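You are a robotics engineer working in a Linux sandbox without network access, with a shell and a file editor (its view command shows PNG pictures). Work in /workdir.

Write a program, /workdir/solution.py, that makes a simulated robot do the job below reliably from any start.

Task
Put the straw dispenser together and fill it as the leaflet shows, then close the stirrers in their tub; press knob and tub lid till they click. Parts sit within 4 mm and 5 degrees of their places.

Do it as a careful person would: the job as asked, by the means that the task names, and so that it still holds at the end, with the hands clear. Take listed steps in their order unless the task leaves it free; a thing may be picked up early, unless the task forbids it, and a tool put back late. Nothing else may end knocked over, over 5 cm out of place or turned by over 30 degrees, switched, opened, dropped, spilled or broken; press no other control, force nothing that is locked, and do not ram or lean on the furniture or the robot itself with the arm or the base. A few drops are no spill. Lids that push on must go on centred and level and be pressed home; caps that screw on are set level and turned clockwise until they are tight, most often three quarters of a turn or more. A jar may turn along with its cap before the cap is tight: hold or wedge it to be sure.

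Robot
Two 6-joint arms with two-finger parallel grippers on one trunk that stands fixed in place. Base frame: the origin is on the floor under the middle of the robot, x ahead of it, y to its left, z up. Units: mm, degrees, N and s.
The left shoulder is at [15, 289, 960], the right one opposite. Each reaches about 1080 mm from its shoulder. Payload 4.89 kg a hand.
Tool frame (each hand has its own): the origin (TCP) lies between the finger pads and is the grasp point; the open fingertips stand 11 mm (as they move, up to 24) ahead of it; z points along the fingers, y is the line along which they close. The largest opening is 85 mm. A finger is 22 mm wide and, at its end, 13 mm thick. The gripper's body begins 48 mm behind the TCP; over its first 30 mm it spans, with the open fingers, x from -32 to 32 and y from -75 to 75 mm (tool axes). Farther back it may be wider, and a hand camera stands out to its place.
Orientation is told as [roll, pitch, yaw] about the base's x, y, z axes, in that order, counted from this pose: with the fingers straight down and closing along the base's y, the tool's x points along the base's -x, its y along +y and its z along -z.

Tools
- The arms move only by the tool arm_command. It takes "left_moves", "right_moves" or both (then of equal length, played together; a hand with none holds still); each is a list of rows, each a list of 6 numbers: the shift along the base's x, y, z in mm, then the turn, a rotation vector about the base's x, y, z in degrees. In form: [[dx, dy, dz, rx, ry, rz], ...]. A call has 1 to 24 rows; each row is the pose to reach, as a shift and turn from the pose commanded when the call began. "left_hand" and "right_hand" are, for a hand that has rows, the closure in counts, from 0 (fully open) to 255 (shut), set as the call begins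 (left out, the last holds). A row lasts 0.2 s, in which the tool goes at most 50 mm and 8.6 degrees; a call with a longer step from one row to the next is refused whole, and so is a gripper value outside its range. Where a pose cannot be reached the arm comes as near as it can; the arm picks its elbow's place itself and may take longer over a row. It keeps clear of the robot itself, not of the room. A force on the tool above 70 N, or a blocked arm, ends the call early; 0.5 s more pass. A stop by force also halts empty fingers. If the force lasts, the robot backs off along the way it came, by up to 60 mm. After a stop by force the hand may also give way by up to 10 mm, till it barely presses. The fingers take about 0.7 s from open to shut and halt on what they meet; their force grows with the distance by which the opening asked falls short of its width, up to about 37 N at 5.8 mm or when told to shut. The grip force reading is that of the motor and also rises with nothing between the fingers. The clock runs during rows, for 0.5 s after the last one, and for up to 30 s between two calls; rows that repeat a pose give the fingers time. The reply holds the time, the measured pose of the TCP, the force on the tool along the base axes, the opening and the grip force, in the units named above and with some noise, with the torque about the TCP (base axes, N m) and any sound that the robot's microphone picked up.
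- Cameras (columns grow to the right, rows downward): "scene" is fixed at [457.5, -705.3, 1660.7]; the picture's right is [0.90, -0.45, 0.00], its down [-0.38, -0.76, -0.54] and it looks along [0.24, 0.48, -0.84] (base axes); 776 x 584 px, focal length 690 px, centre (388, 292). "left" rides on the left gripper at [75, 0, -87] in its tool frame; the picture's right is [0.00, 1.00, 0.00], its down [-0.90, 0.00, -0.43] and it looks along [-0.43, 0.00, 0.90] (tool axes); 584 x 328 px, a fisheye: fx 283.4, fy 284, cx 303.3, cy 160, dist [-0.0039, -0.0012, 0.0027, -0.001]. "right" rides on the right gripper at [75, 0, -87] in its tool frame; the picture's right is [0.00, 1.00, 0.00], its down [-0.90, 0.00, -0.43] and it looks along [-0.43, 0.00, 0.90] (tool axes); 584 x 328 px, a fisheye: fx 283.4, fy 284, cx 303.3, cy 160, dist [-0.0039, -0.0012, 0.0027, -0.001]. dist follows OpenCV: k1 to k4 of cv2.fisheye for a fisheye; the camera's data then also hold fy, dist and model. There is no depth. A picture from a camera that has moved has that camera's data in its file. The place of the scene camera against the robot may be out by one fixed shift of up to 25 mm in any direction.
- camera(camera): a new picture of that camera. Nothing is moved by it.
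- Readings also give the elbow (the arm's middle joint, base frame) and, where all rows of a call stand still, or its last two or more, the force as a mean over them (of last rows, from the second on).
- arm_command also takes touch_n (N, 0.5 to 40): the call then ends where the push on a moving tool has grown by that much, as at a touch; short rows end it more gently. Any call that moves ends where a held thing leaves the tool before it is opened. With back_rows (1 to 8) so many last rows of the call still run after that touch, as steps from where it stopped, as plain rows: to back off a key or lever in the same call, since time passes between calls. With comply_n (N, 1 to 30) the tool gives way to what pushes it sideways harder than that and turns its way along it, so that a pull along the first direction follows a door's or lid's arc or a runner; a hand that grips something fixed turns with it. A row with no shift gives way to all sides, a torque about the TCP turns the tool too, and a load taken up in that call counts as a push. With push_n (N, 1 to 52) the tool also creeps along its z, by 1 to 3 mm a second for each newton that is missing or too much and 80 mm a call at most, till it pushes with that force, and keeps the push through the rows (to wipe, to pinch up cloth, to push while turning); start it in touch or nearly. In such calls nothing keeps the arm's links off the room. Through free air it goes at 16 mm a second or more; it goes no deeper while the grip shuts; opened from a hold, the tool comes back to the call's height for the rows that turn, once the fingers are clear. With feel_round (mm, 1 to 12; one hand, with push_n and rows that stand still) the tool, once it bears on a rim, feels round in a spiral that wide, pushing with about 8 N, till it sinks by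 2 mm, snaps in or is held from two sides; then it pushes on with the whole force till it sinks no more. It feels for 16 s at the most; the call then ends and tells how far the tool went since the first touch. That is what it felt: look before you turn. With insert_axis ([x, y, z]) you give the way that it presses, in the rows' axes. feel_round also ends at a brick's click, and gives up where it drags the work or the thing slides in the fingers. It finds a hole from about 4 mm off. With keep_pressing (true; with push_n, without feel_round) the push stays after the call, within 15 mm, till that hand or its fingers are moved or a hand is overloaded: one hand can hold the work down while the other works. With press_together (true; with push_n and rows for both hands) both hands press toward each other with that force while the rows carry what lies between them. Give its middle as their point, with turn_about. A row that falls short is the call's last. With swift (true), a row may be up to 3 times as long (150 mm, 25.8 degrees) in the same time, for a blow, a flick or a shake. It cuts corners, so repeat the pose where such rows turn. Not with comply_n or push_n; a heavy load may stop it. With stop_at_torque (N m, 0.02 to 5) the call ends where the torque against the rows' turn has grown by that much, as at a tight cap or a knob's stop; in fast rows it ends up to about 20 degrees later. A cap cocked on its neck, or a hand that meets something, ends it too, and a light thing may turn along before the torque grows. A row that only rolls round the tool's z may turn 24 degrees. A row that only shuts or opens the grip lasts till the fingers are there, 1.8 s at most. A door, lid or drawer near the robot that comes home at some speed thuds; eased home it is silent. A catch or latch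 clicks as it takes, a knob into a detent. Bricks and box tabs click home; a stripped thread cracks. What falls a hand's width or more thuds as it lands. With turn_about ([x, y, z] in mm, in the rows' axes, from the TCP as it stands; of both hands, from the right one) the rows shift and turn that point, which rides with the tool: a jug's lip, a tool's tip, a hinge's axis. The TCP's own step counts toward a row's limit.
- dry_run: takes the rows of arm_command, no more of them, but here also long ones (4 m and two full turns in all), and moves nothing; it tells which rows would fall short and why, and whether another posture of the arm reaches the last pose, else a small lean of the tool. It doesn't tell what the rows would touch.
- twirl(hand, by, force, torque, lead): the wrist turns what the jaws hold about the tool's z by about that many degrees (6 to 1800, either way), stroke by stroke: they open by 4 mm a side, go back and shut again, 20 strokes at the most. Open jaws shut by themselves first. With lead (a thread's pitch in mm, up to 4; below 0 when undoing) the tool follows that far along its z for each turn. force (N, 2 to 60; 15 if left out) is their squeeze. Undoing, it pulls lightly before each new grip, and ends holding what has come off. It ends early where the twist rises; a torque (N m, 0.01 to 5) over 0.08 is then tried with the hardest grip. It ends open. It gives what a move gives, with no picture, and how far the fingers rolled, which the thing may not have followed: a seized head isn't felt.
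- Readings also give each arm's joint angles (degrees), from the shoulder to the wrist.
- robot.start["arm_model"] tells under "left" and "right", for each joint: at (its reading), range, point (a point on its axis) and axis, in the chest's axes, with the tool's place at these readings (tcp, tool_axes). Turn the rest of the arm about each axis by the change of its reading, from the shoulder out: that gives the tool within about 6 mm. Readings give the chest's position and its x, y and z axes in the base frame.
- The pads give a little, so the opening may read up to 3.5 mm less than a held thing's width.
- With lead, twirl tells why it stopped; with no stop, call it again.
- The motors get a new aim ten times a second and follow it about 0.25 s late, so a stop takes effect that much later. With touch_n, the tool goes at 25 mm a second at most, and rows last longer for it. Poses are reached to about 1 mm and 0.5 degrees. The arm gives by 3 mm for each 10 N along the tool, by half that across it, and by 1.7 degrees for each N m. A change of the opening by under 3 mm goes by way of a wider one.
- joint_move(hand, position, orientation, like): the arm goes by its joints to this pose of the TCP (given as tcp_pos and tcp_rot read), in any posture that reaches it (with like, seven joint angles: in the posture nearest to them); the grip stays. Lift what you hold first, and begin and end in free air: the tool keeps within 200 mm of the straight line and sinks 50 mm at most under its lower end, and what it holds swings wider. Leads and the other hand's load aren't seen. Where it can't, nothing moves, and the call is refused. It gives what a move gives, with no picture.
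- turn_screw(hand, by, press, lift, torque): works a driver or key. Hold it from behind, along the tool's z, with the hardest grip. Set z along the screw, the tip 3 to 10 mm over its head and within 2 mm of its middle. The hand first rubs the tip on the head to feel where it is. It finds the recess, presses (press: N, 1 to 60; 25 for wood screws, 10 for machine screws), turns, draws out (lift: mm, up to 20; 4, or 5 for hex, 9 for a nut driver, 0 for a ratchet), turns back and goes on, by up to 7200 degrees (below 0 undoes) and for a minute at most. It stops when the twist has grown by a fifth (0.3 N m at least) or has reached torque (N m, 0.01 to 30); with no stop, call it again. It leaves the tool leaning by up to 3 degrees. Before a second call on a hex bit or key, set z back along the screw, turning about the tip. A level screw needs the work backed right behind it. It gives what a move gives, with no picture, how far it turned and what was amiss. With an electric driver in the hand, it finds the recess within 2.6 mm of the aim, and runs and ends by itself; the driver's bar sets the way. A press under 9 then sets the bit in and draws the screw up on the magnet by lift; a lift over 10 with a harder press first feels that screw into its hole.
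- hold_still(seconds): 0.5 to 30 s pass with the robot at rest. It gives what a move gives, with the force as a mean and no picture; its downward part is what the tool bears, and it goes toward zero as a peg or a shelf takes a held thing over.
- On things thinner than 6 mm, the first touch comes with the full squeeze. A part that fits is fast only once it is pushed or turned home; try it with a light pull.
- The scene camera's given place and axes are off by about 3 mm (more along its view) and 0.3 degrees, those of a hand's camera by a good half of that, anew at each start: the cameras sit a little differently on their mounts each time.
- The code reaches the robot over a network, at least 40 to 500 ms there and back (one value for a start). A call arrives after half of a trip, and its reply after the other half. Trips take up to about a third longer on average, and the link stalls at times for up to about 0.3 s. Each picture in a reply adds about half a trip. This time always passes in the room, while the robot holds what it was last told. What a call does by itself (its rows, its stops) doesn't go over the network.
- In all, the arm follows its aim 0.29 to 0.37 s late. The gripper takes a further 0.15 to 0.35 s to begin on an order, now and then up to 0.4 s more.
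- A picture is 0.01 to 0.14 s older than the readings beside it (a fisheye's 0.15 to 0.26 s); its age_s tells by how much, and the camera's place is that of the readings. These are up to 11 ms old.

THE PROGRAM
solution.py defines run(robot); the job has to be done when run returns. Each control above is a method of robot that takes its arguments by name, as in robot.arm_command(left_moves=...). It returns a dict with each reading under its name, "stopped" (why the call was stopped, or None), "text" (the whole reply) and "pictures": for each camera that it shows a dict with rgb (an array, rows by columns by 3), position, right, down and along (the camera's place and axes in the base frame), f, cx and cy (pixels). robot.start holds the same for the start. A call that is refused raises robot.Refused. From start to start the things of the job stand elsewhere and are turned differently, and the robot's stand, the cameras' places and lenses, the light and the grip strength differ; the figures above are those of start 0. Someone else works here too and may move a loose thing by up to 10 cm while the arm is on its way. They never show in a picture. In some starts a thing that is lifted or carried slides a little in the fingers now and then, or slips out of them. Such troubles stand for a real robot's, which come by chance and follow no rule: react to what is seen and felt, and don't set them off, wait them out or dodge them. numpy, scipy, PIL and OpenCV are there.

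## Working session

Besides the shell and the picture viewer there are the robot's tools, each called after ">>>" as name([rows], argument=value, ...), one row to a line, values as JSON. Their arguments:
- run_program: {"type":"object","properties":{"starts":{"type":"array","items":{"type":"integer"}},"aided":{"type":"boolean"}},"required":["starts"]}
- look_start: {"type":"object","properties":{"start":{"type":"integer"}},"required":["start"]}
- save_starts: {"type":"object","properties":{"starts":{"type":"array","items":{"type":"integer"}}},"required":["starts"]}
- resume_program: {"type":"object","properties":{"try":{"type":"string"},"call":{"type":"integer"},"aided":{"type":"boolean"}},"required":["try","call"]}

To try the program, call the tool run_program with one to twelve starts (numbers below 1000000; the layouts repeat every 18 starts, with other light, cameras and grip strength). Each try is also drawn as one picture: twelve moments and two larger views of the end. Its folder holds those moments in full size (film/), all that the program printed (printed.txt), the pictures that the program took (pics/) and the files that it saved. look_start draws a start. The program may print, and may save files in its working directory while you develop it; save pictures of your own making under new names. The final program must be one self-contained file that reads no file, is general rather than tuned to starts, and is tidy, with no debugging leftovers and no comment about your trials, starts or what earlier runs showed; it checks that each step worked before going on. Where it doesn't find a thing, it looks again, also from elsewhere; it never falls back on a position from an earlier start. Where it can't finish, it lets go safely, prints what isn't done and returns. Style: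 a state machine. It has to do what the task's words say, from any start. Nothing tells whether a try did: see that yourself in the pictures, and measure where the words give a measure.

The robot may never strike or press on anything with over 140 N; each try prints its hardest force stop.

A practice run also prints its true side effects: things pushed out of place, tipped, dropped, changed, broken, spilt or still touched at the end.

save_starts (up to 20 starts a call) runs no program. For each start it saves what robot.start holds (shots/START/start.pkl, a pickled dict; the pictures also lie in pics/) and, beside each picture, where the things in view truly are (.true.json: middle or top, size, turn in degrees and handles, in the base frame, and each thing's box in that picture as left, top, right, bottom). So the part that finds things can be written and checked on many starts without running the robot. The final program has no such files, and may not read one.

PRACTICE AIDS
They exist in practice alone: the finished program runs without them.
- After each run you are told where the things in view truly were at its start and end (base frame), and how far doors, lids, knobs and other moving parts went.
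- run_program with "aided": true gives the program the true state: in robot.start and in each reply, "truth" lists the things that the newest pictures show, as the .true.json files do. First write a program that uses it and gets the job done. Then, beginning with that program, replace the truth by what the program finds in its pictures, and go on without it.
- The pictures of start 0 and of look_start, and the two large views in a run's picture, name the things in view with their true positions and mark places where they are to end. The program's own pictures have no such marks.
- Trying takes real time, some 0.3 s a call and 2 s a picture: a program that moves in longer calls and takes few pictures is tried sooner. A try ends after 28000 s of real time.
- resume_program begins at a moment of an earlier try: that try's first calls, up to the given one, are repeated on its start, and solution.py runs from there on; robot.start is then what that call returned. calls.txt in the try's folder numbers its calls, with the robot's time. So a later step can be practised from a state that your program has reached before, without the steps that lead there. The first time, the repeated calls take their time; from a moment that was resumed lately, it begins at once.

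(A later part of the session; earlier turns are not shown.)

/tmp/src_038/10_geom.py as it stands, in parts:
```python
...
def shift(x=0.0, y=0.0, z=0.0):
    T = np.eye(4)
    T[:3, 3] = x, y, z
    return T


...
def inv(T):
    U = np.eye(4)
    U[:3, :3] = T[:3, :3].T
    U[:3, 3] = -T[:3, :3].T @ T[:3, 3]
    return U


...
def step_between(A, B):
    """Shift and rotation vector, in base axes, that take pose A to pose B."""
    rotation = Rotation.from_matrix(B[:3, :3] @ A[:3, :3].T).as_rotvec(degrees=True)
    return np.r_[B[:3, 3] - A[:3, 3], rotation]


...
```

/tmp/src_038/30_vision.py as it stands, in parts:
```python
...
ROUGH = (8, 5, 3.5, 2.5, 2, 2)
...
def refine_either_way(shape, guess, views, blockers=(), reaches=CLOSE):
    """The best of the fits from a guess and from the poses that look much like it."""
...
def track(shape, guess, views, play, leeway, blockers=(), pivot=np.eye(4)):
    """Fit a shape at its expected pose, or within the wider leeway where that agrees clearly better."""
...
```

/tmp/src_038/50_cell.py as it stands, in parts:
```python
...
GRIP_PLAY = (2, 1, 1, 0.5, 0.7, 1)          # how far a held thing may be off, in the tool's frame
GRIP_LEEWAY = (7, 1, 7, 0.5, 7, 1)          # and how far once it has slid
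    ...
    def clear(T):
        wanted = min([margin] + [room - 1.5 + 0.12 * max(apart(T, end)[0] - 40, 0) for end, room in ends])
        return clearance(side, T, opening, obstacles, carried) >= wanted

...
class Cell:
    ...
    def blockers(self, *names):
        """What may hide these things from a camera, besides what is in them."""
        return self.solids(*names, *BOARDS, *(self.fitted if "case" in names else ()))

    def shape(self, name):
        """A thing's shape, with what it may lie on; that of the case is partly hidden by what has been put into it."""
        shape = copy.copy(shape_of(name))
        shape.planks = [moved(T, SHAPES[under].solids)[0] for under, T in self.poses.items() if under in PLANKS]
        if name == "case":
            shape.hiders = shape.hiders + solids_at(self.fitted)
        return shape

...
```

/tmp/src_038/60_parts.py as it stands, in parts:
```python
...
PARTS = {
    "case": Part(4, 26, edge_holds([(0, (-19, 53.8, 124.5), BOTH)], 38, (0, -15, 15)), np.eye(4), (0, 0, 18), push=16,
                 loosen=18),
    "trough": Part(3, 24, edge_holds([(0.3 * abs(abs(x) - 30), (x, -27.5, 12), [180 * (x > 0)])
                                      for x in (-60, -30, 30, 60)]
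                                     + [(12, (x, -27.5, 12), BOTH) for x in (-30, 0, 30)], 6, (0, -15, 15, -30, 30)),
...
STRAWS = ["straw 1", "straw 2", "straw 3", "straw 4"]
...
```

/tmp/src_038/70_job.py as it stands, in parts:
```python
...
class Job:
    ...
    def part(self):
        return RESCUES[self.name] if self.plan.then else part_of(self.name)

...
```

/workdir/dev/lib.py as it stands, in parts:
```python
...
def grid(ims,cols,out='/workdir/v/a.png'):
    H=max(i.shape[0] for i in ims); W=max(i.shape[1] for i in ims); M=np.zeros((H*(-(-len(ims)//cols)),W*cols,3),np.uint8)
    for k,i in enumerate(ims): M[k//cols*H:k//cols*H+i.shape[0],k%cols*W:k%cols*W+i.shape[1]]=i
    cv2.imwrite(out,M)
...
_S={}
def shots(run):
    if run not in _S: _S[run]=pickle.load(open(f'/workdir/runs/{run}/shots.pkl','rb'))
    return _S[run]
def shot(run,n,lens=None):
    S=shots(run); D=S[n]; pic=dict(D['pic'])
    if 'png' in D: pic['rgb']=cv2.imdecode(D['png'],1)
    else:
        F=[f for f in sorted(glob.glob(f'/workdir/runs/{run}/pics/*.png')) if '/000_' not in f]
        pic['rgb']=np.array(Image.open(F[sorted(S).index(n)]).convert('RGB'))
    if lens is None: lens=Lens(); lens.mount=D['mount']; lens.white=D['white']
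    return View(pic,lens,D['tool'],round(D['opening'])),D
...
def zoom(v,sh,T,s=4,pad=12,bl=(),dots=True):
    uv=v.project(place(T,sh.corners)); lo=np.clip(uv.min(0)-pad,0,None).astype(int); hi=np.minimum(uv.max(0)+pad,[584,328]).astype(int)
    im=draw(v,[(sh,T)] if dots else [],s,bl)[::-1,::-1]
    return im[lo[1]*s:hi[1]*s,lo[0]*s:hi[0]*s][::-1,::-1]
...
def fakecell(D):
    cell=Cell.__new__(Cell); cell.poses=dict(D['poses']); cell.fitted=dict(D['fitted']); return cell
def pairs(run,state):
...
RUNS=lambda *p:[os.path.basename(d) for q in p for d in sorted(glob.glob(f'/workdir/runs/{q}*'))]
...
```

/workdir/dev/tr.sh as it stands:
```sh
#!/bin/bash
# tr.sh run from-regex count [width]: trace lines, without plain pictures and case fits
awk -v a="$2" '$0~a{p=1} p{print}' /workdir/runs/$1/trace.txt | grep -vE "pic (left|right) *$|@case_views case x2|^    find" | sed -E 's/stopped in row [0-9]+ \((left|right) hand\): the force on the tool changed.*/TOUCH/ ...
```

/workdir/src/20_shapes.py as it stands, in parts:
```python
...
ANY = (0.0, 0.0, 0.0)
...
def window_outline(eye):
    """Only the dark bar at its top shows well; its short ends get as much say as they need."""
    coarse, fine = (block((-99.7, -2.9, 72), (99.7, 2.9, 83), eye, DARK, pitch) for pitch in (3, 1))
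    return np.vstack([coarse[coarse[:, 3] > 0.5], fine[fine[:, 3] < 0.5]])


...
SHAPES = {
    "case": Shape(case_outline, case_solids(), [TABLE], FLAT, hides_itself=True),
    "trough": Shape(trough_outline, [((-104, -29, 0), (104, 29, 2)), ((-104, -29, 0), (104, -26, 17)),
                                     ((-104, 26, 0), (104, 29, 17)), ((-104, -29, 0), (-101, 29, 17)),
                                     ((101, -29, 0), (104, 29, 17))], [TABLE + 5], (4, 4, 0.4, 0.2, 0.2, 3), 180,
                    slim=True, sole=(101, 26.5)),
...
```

```bash
cd /workdir; cat > dev/q.py <<'E'
exec(open('/workdir/dev/lib.py').read())
ims=[]
for run,ns in (('038_start115',(135,136,139,141)),('038_start133',(141,142,145,147))):
  for n in ns:
    v,D=shot(run,n); cell=fakecell(D); T=D['poses']['case']@PARTS['window'].seat
    ims.append(zoom(v,SHAPES['window'],T,2,20,cell.blockers('window',*STRAWS)))
grid(ims,4)
E
python3 dev/q.py;  grep -h -A4 '== check window' runs/03[78]_*/trace.txt | grep tracked | tr -s ' ' | tr '\n' ';'
```

```text
 tracked [0.1 0.3 -0.7|-0.0 -0.0 -0.1] 0.56; tracked [0.2 -0.4 -0.3|0.2 0.5 0.2] 0.47; tracked [1.0 -0.1 -1.8|-0.4 -0.2 -0.1] 0.65; tracked [-0.1 0.1 -1.0|0.4 -0.2 -0.2] 0.66; tracked [1.4 0.6 -1.7|0.6 -0.6 -0.2] 0.71; tracked [1.0 0.2 0.0|0.7 -0.6 -0.5] 0.66; tracked [0.4 0.2 -1.0|0.2 -0.3 -0.3] 0.48; tracked [0.4 0.1 -1.5|0.3 -0.2 -0.1] 0.62; tracked [0.1 -3.8 8.0|-7.6 0.1 0.1] 0.81; tracked [0.1 -0.0 -0.6|0.4 -0.0 -0.3] 0.53; tracked [1.2 1.4 -1.0|1.0 -0.5 -0.5] 0.76; tracked [0.7 0.0 -1.1|0.0 -0.1 -0.1] 0.55; tracked [0.9 -2.6 -0.3|-1.7 -0.4 -0.3] 0.75; tracked [2.1 -0.1 -0.5|-0.5 -0.0 -0.1] 0.78; tracked [1.2 0.3 -0.2|0.1 -0.3 -0.2] 0.57; tracked [-3.9 -0.3 5.6|-4.0 0.0 -0.1] 0.82; tracked [-1.1 -0.4 -1.1|-0.4 0.2 -0.1] 0.7; tracked [0.7 0.1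 0.1|0.1 0.2 0.3] 0.53; tracked [-0.1 0.3 -1.3|-0.1 -0.1 0.1] 0.59; tracked [0.5 2.7 -1.3|1.8 0.1 -0.2] 0.76; tracked [0.4 0.3 -0.6|-0.1 -0.1 -0.3] 0.54; tracked [2.9 -0.5 6.7|-4.7 0.8 -0.1] 0.81; tracked [7.7 0.4 5.9|-4.0 -0.0 0.2] 0.85; tracked [0.1 -4.3 -1.6|-2.9 0.7 -0.8] 0.75; tracked [-0.0 0.3 -0.1|-0.1 0.1 0.1] 0.51;
```

View /workdir/v/a.png

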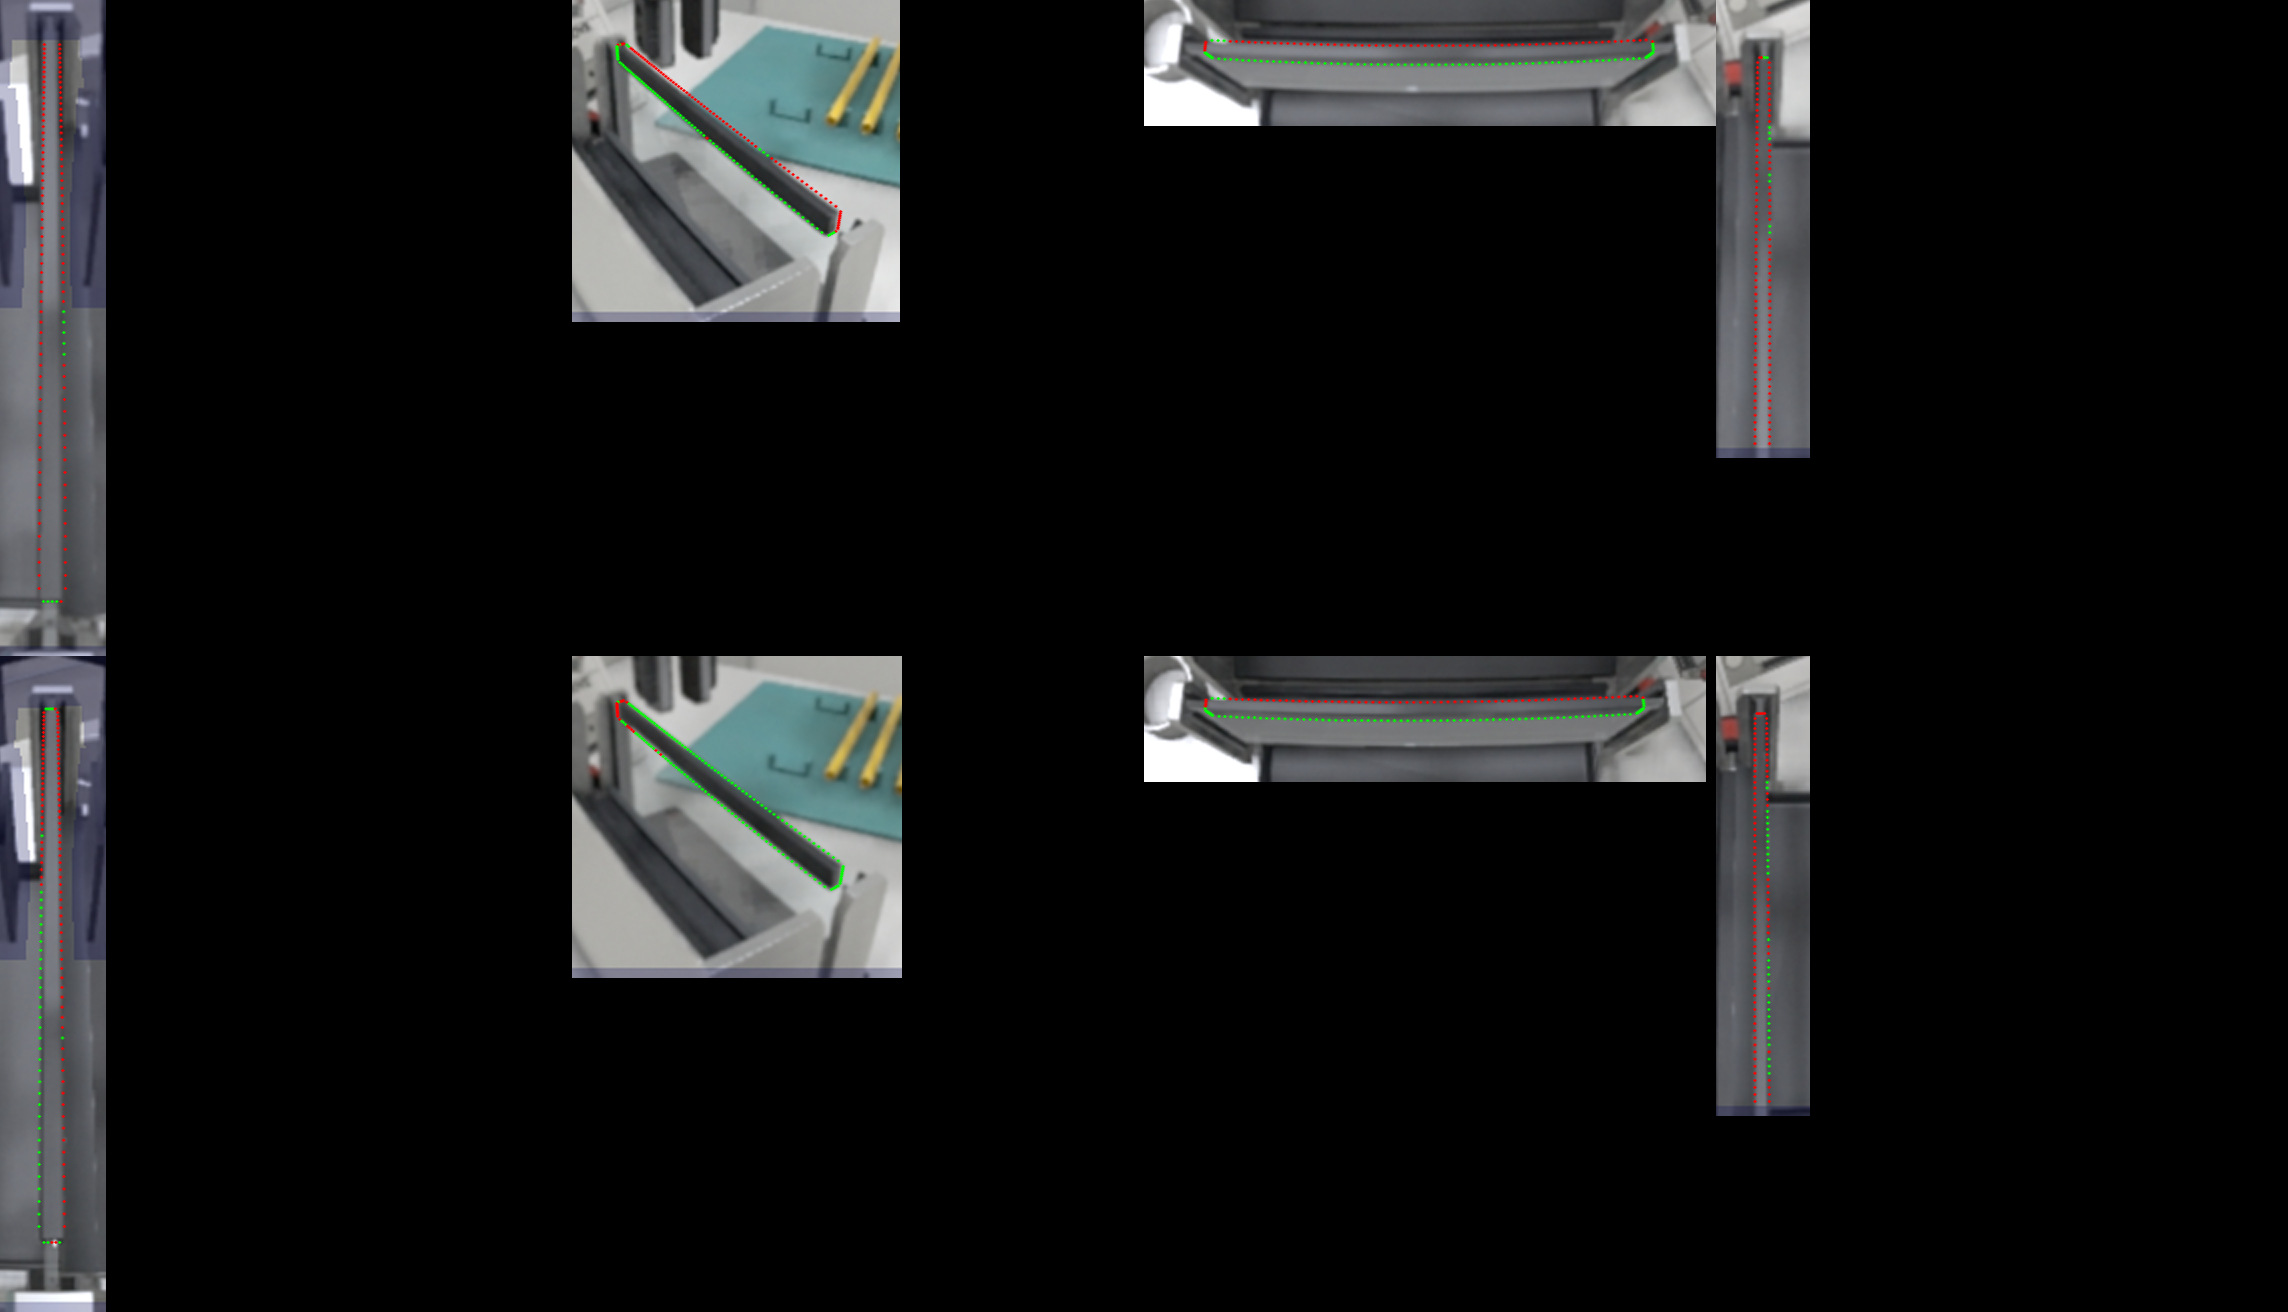

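```bash
cd /workdir; dev/tr.sh 038_start115 '== insert tub' 24 150; grep -h -A4 '== check tub' runs/03[78]_*/trace.txt | grep tracked | tr -s ' ' | tr '\n' ';'; cat > dev/q.py <<'E'
exec(open('/workdir/dev/lib.py').read())
ims=[]
run='038_start115'
for n in [n for n,d in shots(run).items() if d['name']=='tub' and d['state']=='check'][:4]:
    v,D=shot(run,n); cell=fakecell(D); T=D['poses']['case']@PARTS['tub'].seat
    ims.append(zoom(v,SHAPES['tub'],T,3,20,cell.blockers('tub',*STRAWS)))
grid(ims,4)
E
python3 dev/q.py
```

```text
== insert tub n299 t774
 300 t778 l12T [-174.0 12.9 6.2|0 -0.1 0.2] F[ 0.1 -0. 0.3] M[0 1 0] o49.8 g20.7 TOUCH
== release tub n300 t778
 301 t780 l3 [-174.1 12.9 6.2|0 -0.1 0.2] F[-0.2 0.1 -0.5] M[1 0 1] o64.2 g0.1
 302 t782 l7 [-173.7 11.8 162.2|0.0 0.6 30.2] F[-0.3 0.4 -0.1] M[ 2 0 -2] o64.2 g0.1
== check tub n302 t782
 tracked [-4.3 -1.2 -2.8|-0.3 2.1 0] 0.88
 305 t788 r10 [-115.0 -386.4 318.7|0.1 -0.1 58.0] F[-0.7 -1. 0. ] M[ 0 -1 0] o84.6 g0.1
 306 t792 l12 [-173.5 27.9 275.6|0.1 -0.2 90.2] F[-0.4 0. 0.1] M[0 1 1] o85.1 g0.1
 tracked [-4.4 -1.4 -2.5|-0.3 2.0 0] 0.86
 308 t797 l15 [-160.0 12.6 275.4|-0.1 -0.1 0.2] F[ 0.7 0.8 -0.6] M[-4 -2 1] o85.1 g0.0
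 tracked [-4.1 -1.7 -2.5|-0.4 1.6 0] 0.87
!! TROUBLE it does not lie at its place
== recover tub n309 t797
 plan right 13 [0 0.0 111.1|0.0 0 0.0] 0 
== locate tub n309 t797
 locate tub x2 d[-0.5 -0.7 -1.6|-0.5 0.1 0] share 0.87
 plan right 13 [0.0 0 111.1|0.0 0 150.0] 0 
== pick tub n314 t811
 315 t816 r12 [-173.3 12.5 159.8|1.5 -1.0 150.1] F[-0.8 -0.4 -0.2] M[1 0 7] o72.1 g0.1
 pick tub x1 d[-1.3 -0.3 0.6|0 0 0.0] share 0.78
 pick tub x3 d[0.2 -1.5 0.4|-0.7 -0.2 0.0] share 0.66
 317 t818 r3 [-173.5 12.9 160.0|2.2 -0.7 150.0] F[-1.1 -0.8 0.1] M[-1 -2 -1] o72.1 g0.0
 318 t819 r3 [-172.6 13.7 161.0|2.3 -0.2 150.0] F[-0.5 -0.1 0.5] M[ 2 -2 1] o72.1 g0.1
 tracked [-2.7 -1.8 -1.0|-0.3 1.5 -0.0] 0.79; tracked [-3.7 -1.5 -0.6|-0.7 1.2 -0.0] 0.78; tracked [-2.7 -0.2 -1.3|0.4 1.9 0.0] 0.92; tracked [-0.9 1.3 0.3|0.4 0.3 0.0] 0.88; tracked [-0.3 0.5 -1.7|0.2 0.0 -0.0] 0.78; tracked [-3.1 1.0 -1.6|0.5 1.4 0.0] 0.82; tracked [-0.8 -0.5 -1.4|0.1 0.5 0.0] 0.8; tracked [2.6 1.5 -1.8|1.6 -2.1 -0.0] 0.87; tracked [0.3 1.1 -0.2|1.1 -0.6 -0.0] 0.81; tracked [0.0 -0.2 -1.8|-0.1 -0.4 0.0] 0.83; tracked [3.5 -1.7 -1.5|-1.0 -1.9 0.0] 0.89; tracked [0.2 -0.7 -1.4|0.5 -0.2 -0.0] 0.83; tracked [-4.3 -1.2 -2.8|-0.3 2.1 -0.0] 0.88; tracked [-1.5 0.7 -0.2|0.6 0.5 0.0] 0.81; tracked [-1.3 0.1 -0.1|-0.3 0.6 -0.0] 0.83; tracked [0.1 0.3 -0.7|0.2 0.3 0.0] 0.85; tracked [-3.6 -0.7 -2.5|-0.3 1.4 -0.0] 0.83; tracked [-2.8 -0.8 -1.2|0.4 1.5 0.0] 0.87; tracked [-2.3 -0.1 -2.0|-0.4 1.6 -0.0] 0.87; tracked [-3.0 0.1 -2.2|0.2 1.3 0.0] 0.89; tracked [1.3 0.3 -1.4|-0.1 -1.3 0.0] 0.88;
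```

View /workdir/v/a.png

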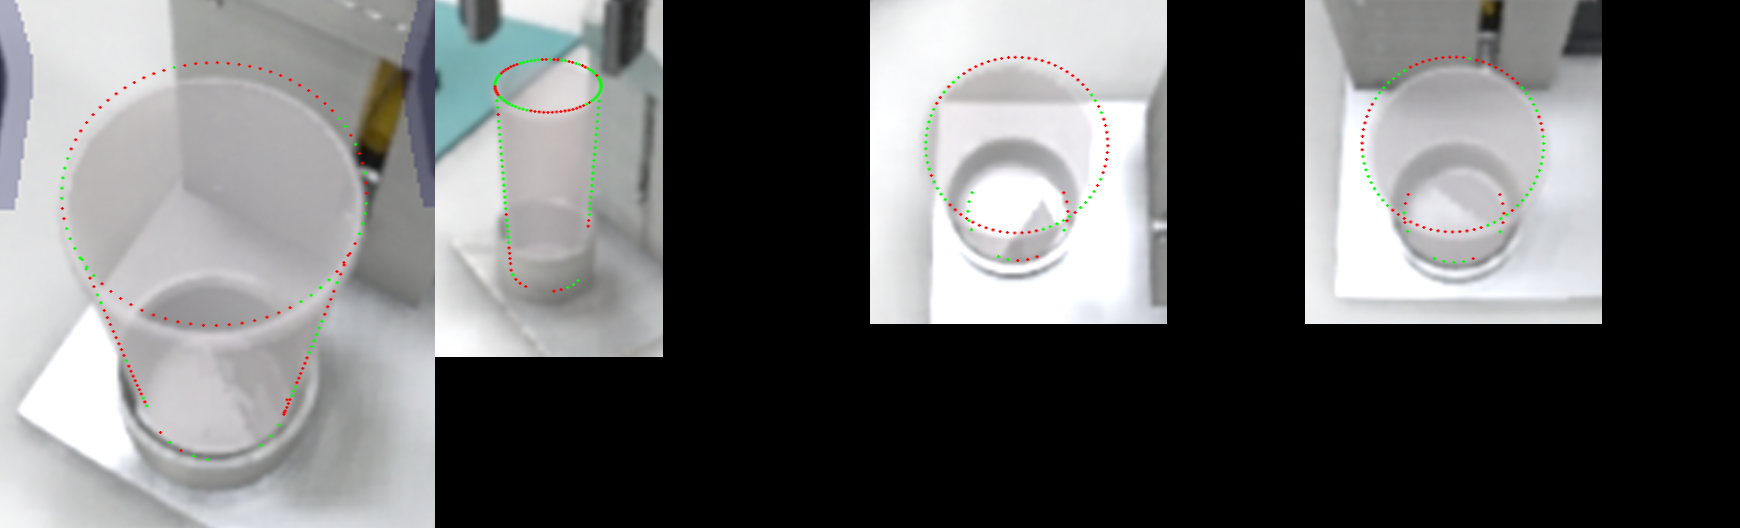

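```bash
cd /workdir; cat > dev/q.py <<'E'
exec(open('/workdir/dev/lib.py').read())
def B(eye):
    rows=window_outline(eye)
    if 2.5*abs(eye[1])<eye[2]-83<400: rows[rows[:,2]>82.9,9:]=ANY
    return rows
def dev(a,b,sh): 
    m=shift(*sh.middle); d=step_between(np.eye(4),inv(a@m)@b@m); return '(%.1f %.1f %.1f|%.1f %.1f)'%tuple(d[:5])
for run in RUNS('037','038'):
  S=shots(run)
  for k in [k for k,d in S.items() if d['name']!='window']: del S[k]
  o=run[-3:]
  first=min(n for n,d in S.items() if d['state']=='align')
  ns=[n for n,d in S.items() if d['state'] in('locate','pick') and n<first][-3:]
  L=[shot(run,n) for n in ns]; cell=fakecell(L[-1][1]); V=[l[0] for l in L]; T=cell.poses['window']; F=[]
  for ol in (window_outline,B):
    sh=cell.shape('window'); sh.outline=ol; F.append(refine_either_way(sh,T,V,cell.blockers('window'),ROUGH))
  o+=' L %s %.2f %.2f'%(dev(F[0].pose,F[1].pose,sh),F[0].share,F[1].share)
  for a,cell,V,D,E in itertools.islice(pairs(run,'align'),1):
    o+=' A'
    for ol in (window_outline,B):
        sh=cell.shape('window'); sh.outline=ol; grasp=D['grasp']; guess=D['tool']@inv(grasp)
        f=track(sh,guess,V,GRIP_PLAY,GRIP_LEEWAY,cell.blockers(),grasp); o+=' %s%.2f'%(dev(guess,f.pose,sh),f.share)
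  for a,cell,V,D,E in itertools.islice(pairs(run,'check'),1):
    o+=' C'; part=PARTS['window']
    for ol in (window_outline,B):
        sh=cell.shape('window'); sh.outline=ol; rest=cell.poses['case']@part.rest
        f=track(sh,rest,V,0.3*part.slack,part.slack,cell.blockers('window',*STRAWS)); o+=' %s%.2f'%(dev(rest,f.pose,sh),f.share)
  print(o.replace('-0.0','0'),flush=True); _S.clear()
E
OMP_NUM_THREADS=1 python3 dev/q.py
```

```text
100 L (-0.1 0.2 0.0|0.3 0.1) 0.98 0.99 A (1.3 -0.4 -0.4|0 -0.2)0.82 (-0.1 0.3 -0.8|0.0 0)0.79 C (0.1 0.3 -0.7|0 0)0.56 (0.5 0.3 -0.7|0.0 -0.1)0.70
101 L (0 0 0|0.0 0.0) 0.99 0.99 A (0.1 0.1 0.1|0.1 -0.2)0.90 (0.1 0.0 0.1|0.1 -0.2)0.90 C (0.6 -0.5 -0.3|0.2 0.5)0.47 (0.7 -0.5 -0.4|0.0 0.5)0.56
102 L (0 0 0|0.0 0.0) 0.99 0.99 A (1.2 -0.6 -3.5|0.0 2.7)0.91 (1.2 -0.6 -3.5|0.0 2.7)0.91 C (0.8 0.2 -1.8|-0.4 -0.2)0.65 (0.9 0.2 -1.8|-0.4 -0.3)0.85
103 L (0 0.3 0.0|0.4 0.0) 0.95 0.96 A (-0.2 -0.2 -1.0|-0.1 -0.5)0.95 (-0.2 0.3 -1.1|-0.1 -0.5)0.92 C (-0.2 -0.2 -1.0|0.4 -0.2)0.66 (-0.2 -0.2 -1.1|0.3 0)0.83
104 L (0.0 0 0.0|0 -0.1) 0.97 0.97 A (-0.6 -0.2 -3.3|0 1.5)0.87 (-0.6 -0.2 -3.3|0 1.5)0.88 C (1.0 0.2 -1.7|0.6 -0.6)0.71 (0.7 0.2 -1.8|0.6 -0.4)0.91
105 L (0 0.0 0.0|0.0 0.0) 0.99 0.99 A (0.3 -0.5 -1.2|0.0 0.1)0.85 (0.3 -0.5 -1.2|0.0 0.1)0.87 C (0.5 -0.3 0.0|0.7 -0.6)0.66 (-0.6 0 -0.4|0.4 -0.1)0.79
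106 L (0.3 0.0 0.1|0.0 0.0) 0.97 0.98 A (-0.3 -0.6 0.3|0 -0.1)0.80 (-0.7 -0.2 0.0|0.0 -0.2)0.90 C (0.2 0.1 -1.0|0.2 -0.3)0.48 (-0.1 0.2 -1.3|0.0 -0.3)0.67
107 L (-0.1 0.3 0.0|0.4 0.2) 0.99 0.99 A (-0.1 -0.1 0.3|0.1 -0.5)0.85 (-0.4 0.0 0.2|0.1 -0.5)0.88 C (0.3 -0.1 -1.5|0.3 -0.2)0.62 (-0.2 0 -1.7|0.2 0)0.75
108 L (0 0.3 0.0|0.5 0) 0.98 0.99 A (1.2 -0.6 0.2|-0.1 -0.4)0.90 (0.3 -0.3 0.3|0.0 -0.3)0.88 C (0.2 1.7 7.6|-7.6 0.1)0.81 (0.7 -0.2 -1.5|-0.6 0.2)0.95
109 L (0.0 0 0|0.0 0.0) 0.97 0.97 A (0.2 -0.8 -0.1|0.1 0.1)0.87 (0.2 -0.2 -0.3|0.0 0.0)0.78 C (0.1 -0.3 -0.6|0.4 0)0.53 (0 -0.2 -0.9|0.1 0.1)0.72
110 L (0 0.0 0.0|0.0 0.0) 0.97 0.98 A (0.5 0.2 0.6|0.1 -0.5)0.80 (1.0 0.0 0.7|0.2 -0.6)0.88 C (0.8 0.7 -1.0|1.0 -0.5)0.76 (0 0.4 -1.4|-0.3 0.2)0.84
111 L (0.0 0.0 0|0.0 0.1) 0.98 0.99 A (0.5 0.5 0.3|0 -0.1)0.93 (0.5 0.5 0.3|0 -0.1)0.93 C (0.7 0.0 -1.1|0.0 -0.1)0.55 (0.7 0.2 -1.5|-0.1 -0.1)0.70
112 L (0 0 0|0.0 0.0) 0.99 0.99 A (0.1 0.4 -2.7|0 -0.4)0.95 (-0.2 0.4 -2.7|0.0 -0.4)0.98 C (0.6 -1.4 -0.3|-1.7 -0.4)0.75 (0.4 -0.3 -0.3|0.2 -0.3)0.84
113 L (0 0.0 0.0|0.1 0.0) 0.97 0.98 A (0.7 -0.2 0.9|0.0 -0.3)0.95 (0.7 -0.2 0.9|0.0 -0.3)0.95 C (2.0 0.3 -0.5|-0.5 0)0.78 (2.1 0.2 -0.6|-0.4 -0.1)0.92
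114 L (0.1 0.2 0.0|0.2 0.1) 0.98 0.98 A (0.4 -0.6 0.2|0.1 0)0.82 (0.5 -0.4 0.0|0.1 -0.1)0.87 C (1.0 0.2 -0.2|0.1 -0.3)0.57 (1.0 0.3 -0.3|0.1 -0.2)0.72
115 L (-0.1 0.1 0|0.2 0) 0.95 0.99 A (0.4 0.2 -0.4|0 0.4)0.90 (0.3 0.3 -0.4|0 0.4)0.92 C (-3.8 2.7 5.5|-4.0 0.0)0.82 (0.5 -0.8 -1.3|0 0.3)0.97
116 L (0.2 0 0|0.0 0.0) 0.95 0.98 A (-0.3 0.5 0.5|-0.1 0.0)0.93 (-0.2 0.4 0.5|-0.1 0.0)0.93 C (0.8 0.0 0.1|0.1 0.2)0.53 (0.9 -0.1 0.3|0.2 0.0)0.65
117 L (0 -0.4 -0.4|-0.4 0.1) 0.95 0.94 A (0.3 -0.5 -0.5|0 -0.4)0.89 (0.3 -0.5 -0.5|0.0 -0.4)0.91 C (-0.2 0.3 -1.3|-0.1 -0.1)0.59 (0.7 0.3 -1.3|-0.1 -0.4)0.72
119 L (0.0 0 0|0.0 0.0) 0.97 0.98 A (-1.4 0.7 -0.3|0 -0.3)0.90 (-1.4 0.7 -0.4|0 -0.3)0.91 C (-2.0 -1.8 -6.0|-0.6 3.5)0.59 (0.5 0.2 -0.7|-0.1 -0.5)0.66
121 L (0 0.0 0.0|0 0.0) 0.98 0.98 A (0.0 0.4 -1.1|-0.1 -0.1)0.97 (0.0 0.4 -1.1|-0.1 -0.1)0.96 C (0.6 1.3 -1.4|1.8 0.1)0.76 (0.7 0.2 -1.2|0.1 0.3)0.86
124 L (0 0.0 0|0.0 0.0) 0.97 0.98 A (-0.8 -0.1 -2.5|0 2.8)0.91 (-0.8 -0.1 -2.5|0 2.8)0.91 C (0.3 0.4 -0.6|-0.1 -0.1)0.54 (0.1 0.4 -0.8|-0.3 -0.1)0.73
126 L (0 0.2 0.0|0.3 0) 0.97 0.99 A (0.3 -0.7 -0.3|0.0 0.2)0.90 (0.3 -0.7 -0.4|0.0 0.2)0.93 C (3.5 3.0 6.6|-4.7 0.8)0.81 (0.3 -0.6 -1.9|-0.7 0.2)0.93
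133 L (0 0 0|0.0 0.0) 0.96 0.99 A (1.6 0.1 -3.7|-0.1 -3.6)0.89 (1.5 0.1 -3.7|-0.1 -3.5)0.94 C (7.7 3.3 5.8|-4.0 0)0.85 (0.0 -0.4 -0.5|-0.6 0.3)0.88
137 L (0 0.0 0.0|0 0.0) 0.99 0.99 A (-1.3 0.8 0.5|-0.1 0.5)0.93 (-1.2 0.8 0.5|-0.1 0.4)0.94 C (0.1 0.3 -0.1|-0.1 0.1)0.51 (0.1 0.5 -0.4|-0.3 -0.2)0.61
```

```bash
cd /workdir; python3 - <<'E'
import glob,re,collections
R=collections.defaultdict(list)
for f in glob.glob('runs/03[78]_*/trace.txt'):
    name=None;last=None
    for l in open(f):
        if l.startswith('=='):
            if name and last is not None and l.split()[1]=='tick_off': R[name].append(last)
            name=l.split()[2] if l.split()[1]=='check' else None; last=None
        elif 'tracked' in l and name: last=float(l.split()[-1])
for k,v in R.items(): print(k,sorted(v)[:8],len(v))
E
cat > dev/q.py <<'E'
exec(open('/workdir/dev/lib.py').read())
def B(eye):
    rows=window_outline(eye)
    if 2.5*abs(eye[1])<eye[2]-83<400: rows[rows[:,2]>82.9,9:]=ANY
    return rows
def dev(a,b,sh): 
    m=shift(*sh.middle); d=step_between(np.eye(4),inv(a@m)@b@m); return '(%.1f %.1f %.1f|%.1f %.1f)'%tuple(d[:5])
for run in RUNS('037'):
  S=shots(run)
  for k in [k for k,d in S.items() if d['name']!='roller']: del S[k]
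  o=run[-3:]
  for a,cell,V,D,E in itertools.islice(pairs(run,'check'),1):
    o+=' C'; part=PARTS['window']
    for ol in (window_outline,B):
        sh=cell.shape('window'); sh.outline=ol; rest=cell.poses['case']@part.rest
        f=track(sh,rest,V,0.3*part.slack,part.slack,cell.blockers('window',*STRAWS)); o+=' %s%.2f'%(dev(rest,f.pose,sh),f.share)
  print(o.replace('-0.0','0'),flush=True); _S.clear()
E
OMP_NUM_THREADS=1 python3 dev/q.py; for r in 112 113 116; do dev/tr.sh 038_start$r '== locate trough' 9 130; done
```

```text
trough [0.89, 0.92, 0.93, 0.94, 0.94, 0.94, 0.95, 0.95] 24
roller [0.48, 0.51, 0.58, 0.63, 0.64, 0.65, 0.66, 0.66] 24
window [0.47, 0.48, 0.51, 0.53, 0.53, 0.54, 0.55, 0.56] 24
straw [0.34, 0.37, 0.47, 0.49, 0.5, 0.52, 0.53, 0.55] 96
cover [0.66, 0.72, 0.72, 0.72, 0.72, 0.75, 0.75, 0.78] 24
tub [0.75, 0.78, 0.78, 0.79, 0.79, 0.8, 0.8, 0.81] 24
bundle [0.82, 0.87, 0.87, 0.88, 0.9, 0.91, 0.91, 0.92] 24
100 C (-1.5 5.5 4.8|8.7 0.3)0.46 (-2.0 -6.3 -1.5|0.8 0.6)0.37
101 C (5.3 13.7 -1.2|7.3 1.2)0.48 (-1.4 -3.9 -5.9|-3.1 1.3)0.44
102 C (-5.2 5.8 -7.2|0.8 -0.7)0.80 (-5.3 5.8 -7.5|0.6 -0.5)0.81
103 C (13.2 12.6 3.6|10.1 4.2)0.57 (5.0 2.9 3.5|-2.8 3.4)0.39
104 C (2.1 5.2 -0.1|7.9 0.4)0.68 (1.9 5.2 -0.2|7.6 0.4)0.71
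105 C (-6.6 -3.3 2.7|-11.7 2.1)0.50 (2.0 0.4 3.3|-3.9 0.6)0.44
106 C (-1.9 5.1 -0.9|6.2 1.6)0.43 (-4.1 2.1 1.8|1.7 -1.1)0.46
107 C (-5.2 4.9 -6.5|-0.1 0.0)0.78 (-5.2 4.8 -6.5|-0.1 0.1)0.78
108 C (2.6 12.9 -0.6|8.4 1.1)0.45 (-3.4 6.2 -0.5|-3.3 0)0.34
109 C (-9.0 5.8 5.5|5.1 -2.5)0.61 (-10.0 1.1 4.9|-4.2 -1.2)0.62
110 C (-2.0 4.3 -4.7|-2.8 -4.5)0.64 (-3.4 4.6 -7.7|-3.6 -2.1)0.71
111 C (-3.6 4.6 1.5|-3.5 -3.1)0.48 (-4.8 5.1 0.5|-3.0 -1.0)0.50
== locate trough n35 t90
 locate trough x2 d[1.2 3.8 0.7|0.0 -0.3 -0.1] share 0.94
 plan right 29 [30.0 -27.5 30.4|0.0 0 180.0] 0 
== pick trough n39 t99
 40 t105 r15 [-229.9 492.2 79.2|-1.1 -2.9 13.3] F[-0. 0. 0.1] M[-1 4 0] o23.5 g0.0
 pick trough x1 d[0 -0.1 0|0 0 0.1] share 0.04
!! TROUBLE it is not where it was
== recover trough n41 t105
== arrange trough n70 t148
== locate trough n35 t102
 locate trough x2 d[-0.3 2.5 -0.7|-0.1 -0.5 0] share 0.85
 plan right 23 [30.0 -27.5 30.4|0.0 0 180.0] 0 
== pick trough n39 t111
 40 t118 r15 [-157.1 296.1 80.9|-0.1 3.2 153.8] F[-0.5 0. 0.1] M[-2 2 -2] o23.6 g0.0
 pick trough x1 d[0 -0.1 0.0|0.0 0 0.5] share 0.01
!! TROUBLE it is not where it was
== recover trough n41 t118
== arrange trough n69 t168
== locate trough n35 t95
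 locate trough x2 d[0.5 0.6 -0.2|0.2 0.1 -0.3] share 0.87
 plan right 35 [30.0 -27.5 30.4|0.0 0 180.0] 0 
== pick trough n39 t106
 40 t112 r15 [258.3 -361.3 81.8|4.5 -1.5 123.0] F[ 0.3 -0.6 0.5] M[2 0 2] o23.8 g0.0
 pick trough x1 d[0 -0.9 0|0 0 0.3] share 0.12
!! TROUBLE it is not where it was
== recover trough n41 t112
== arrange trough n69 t159
```

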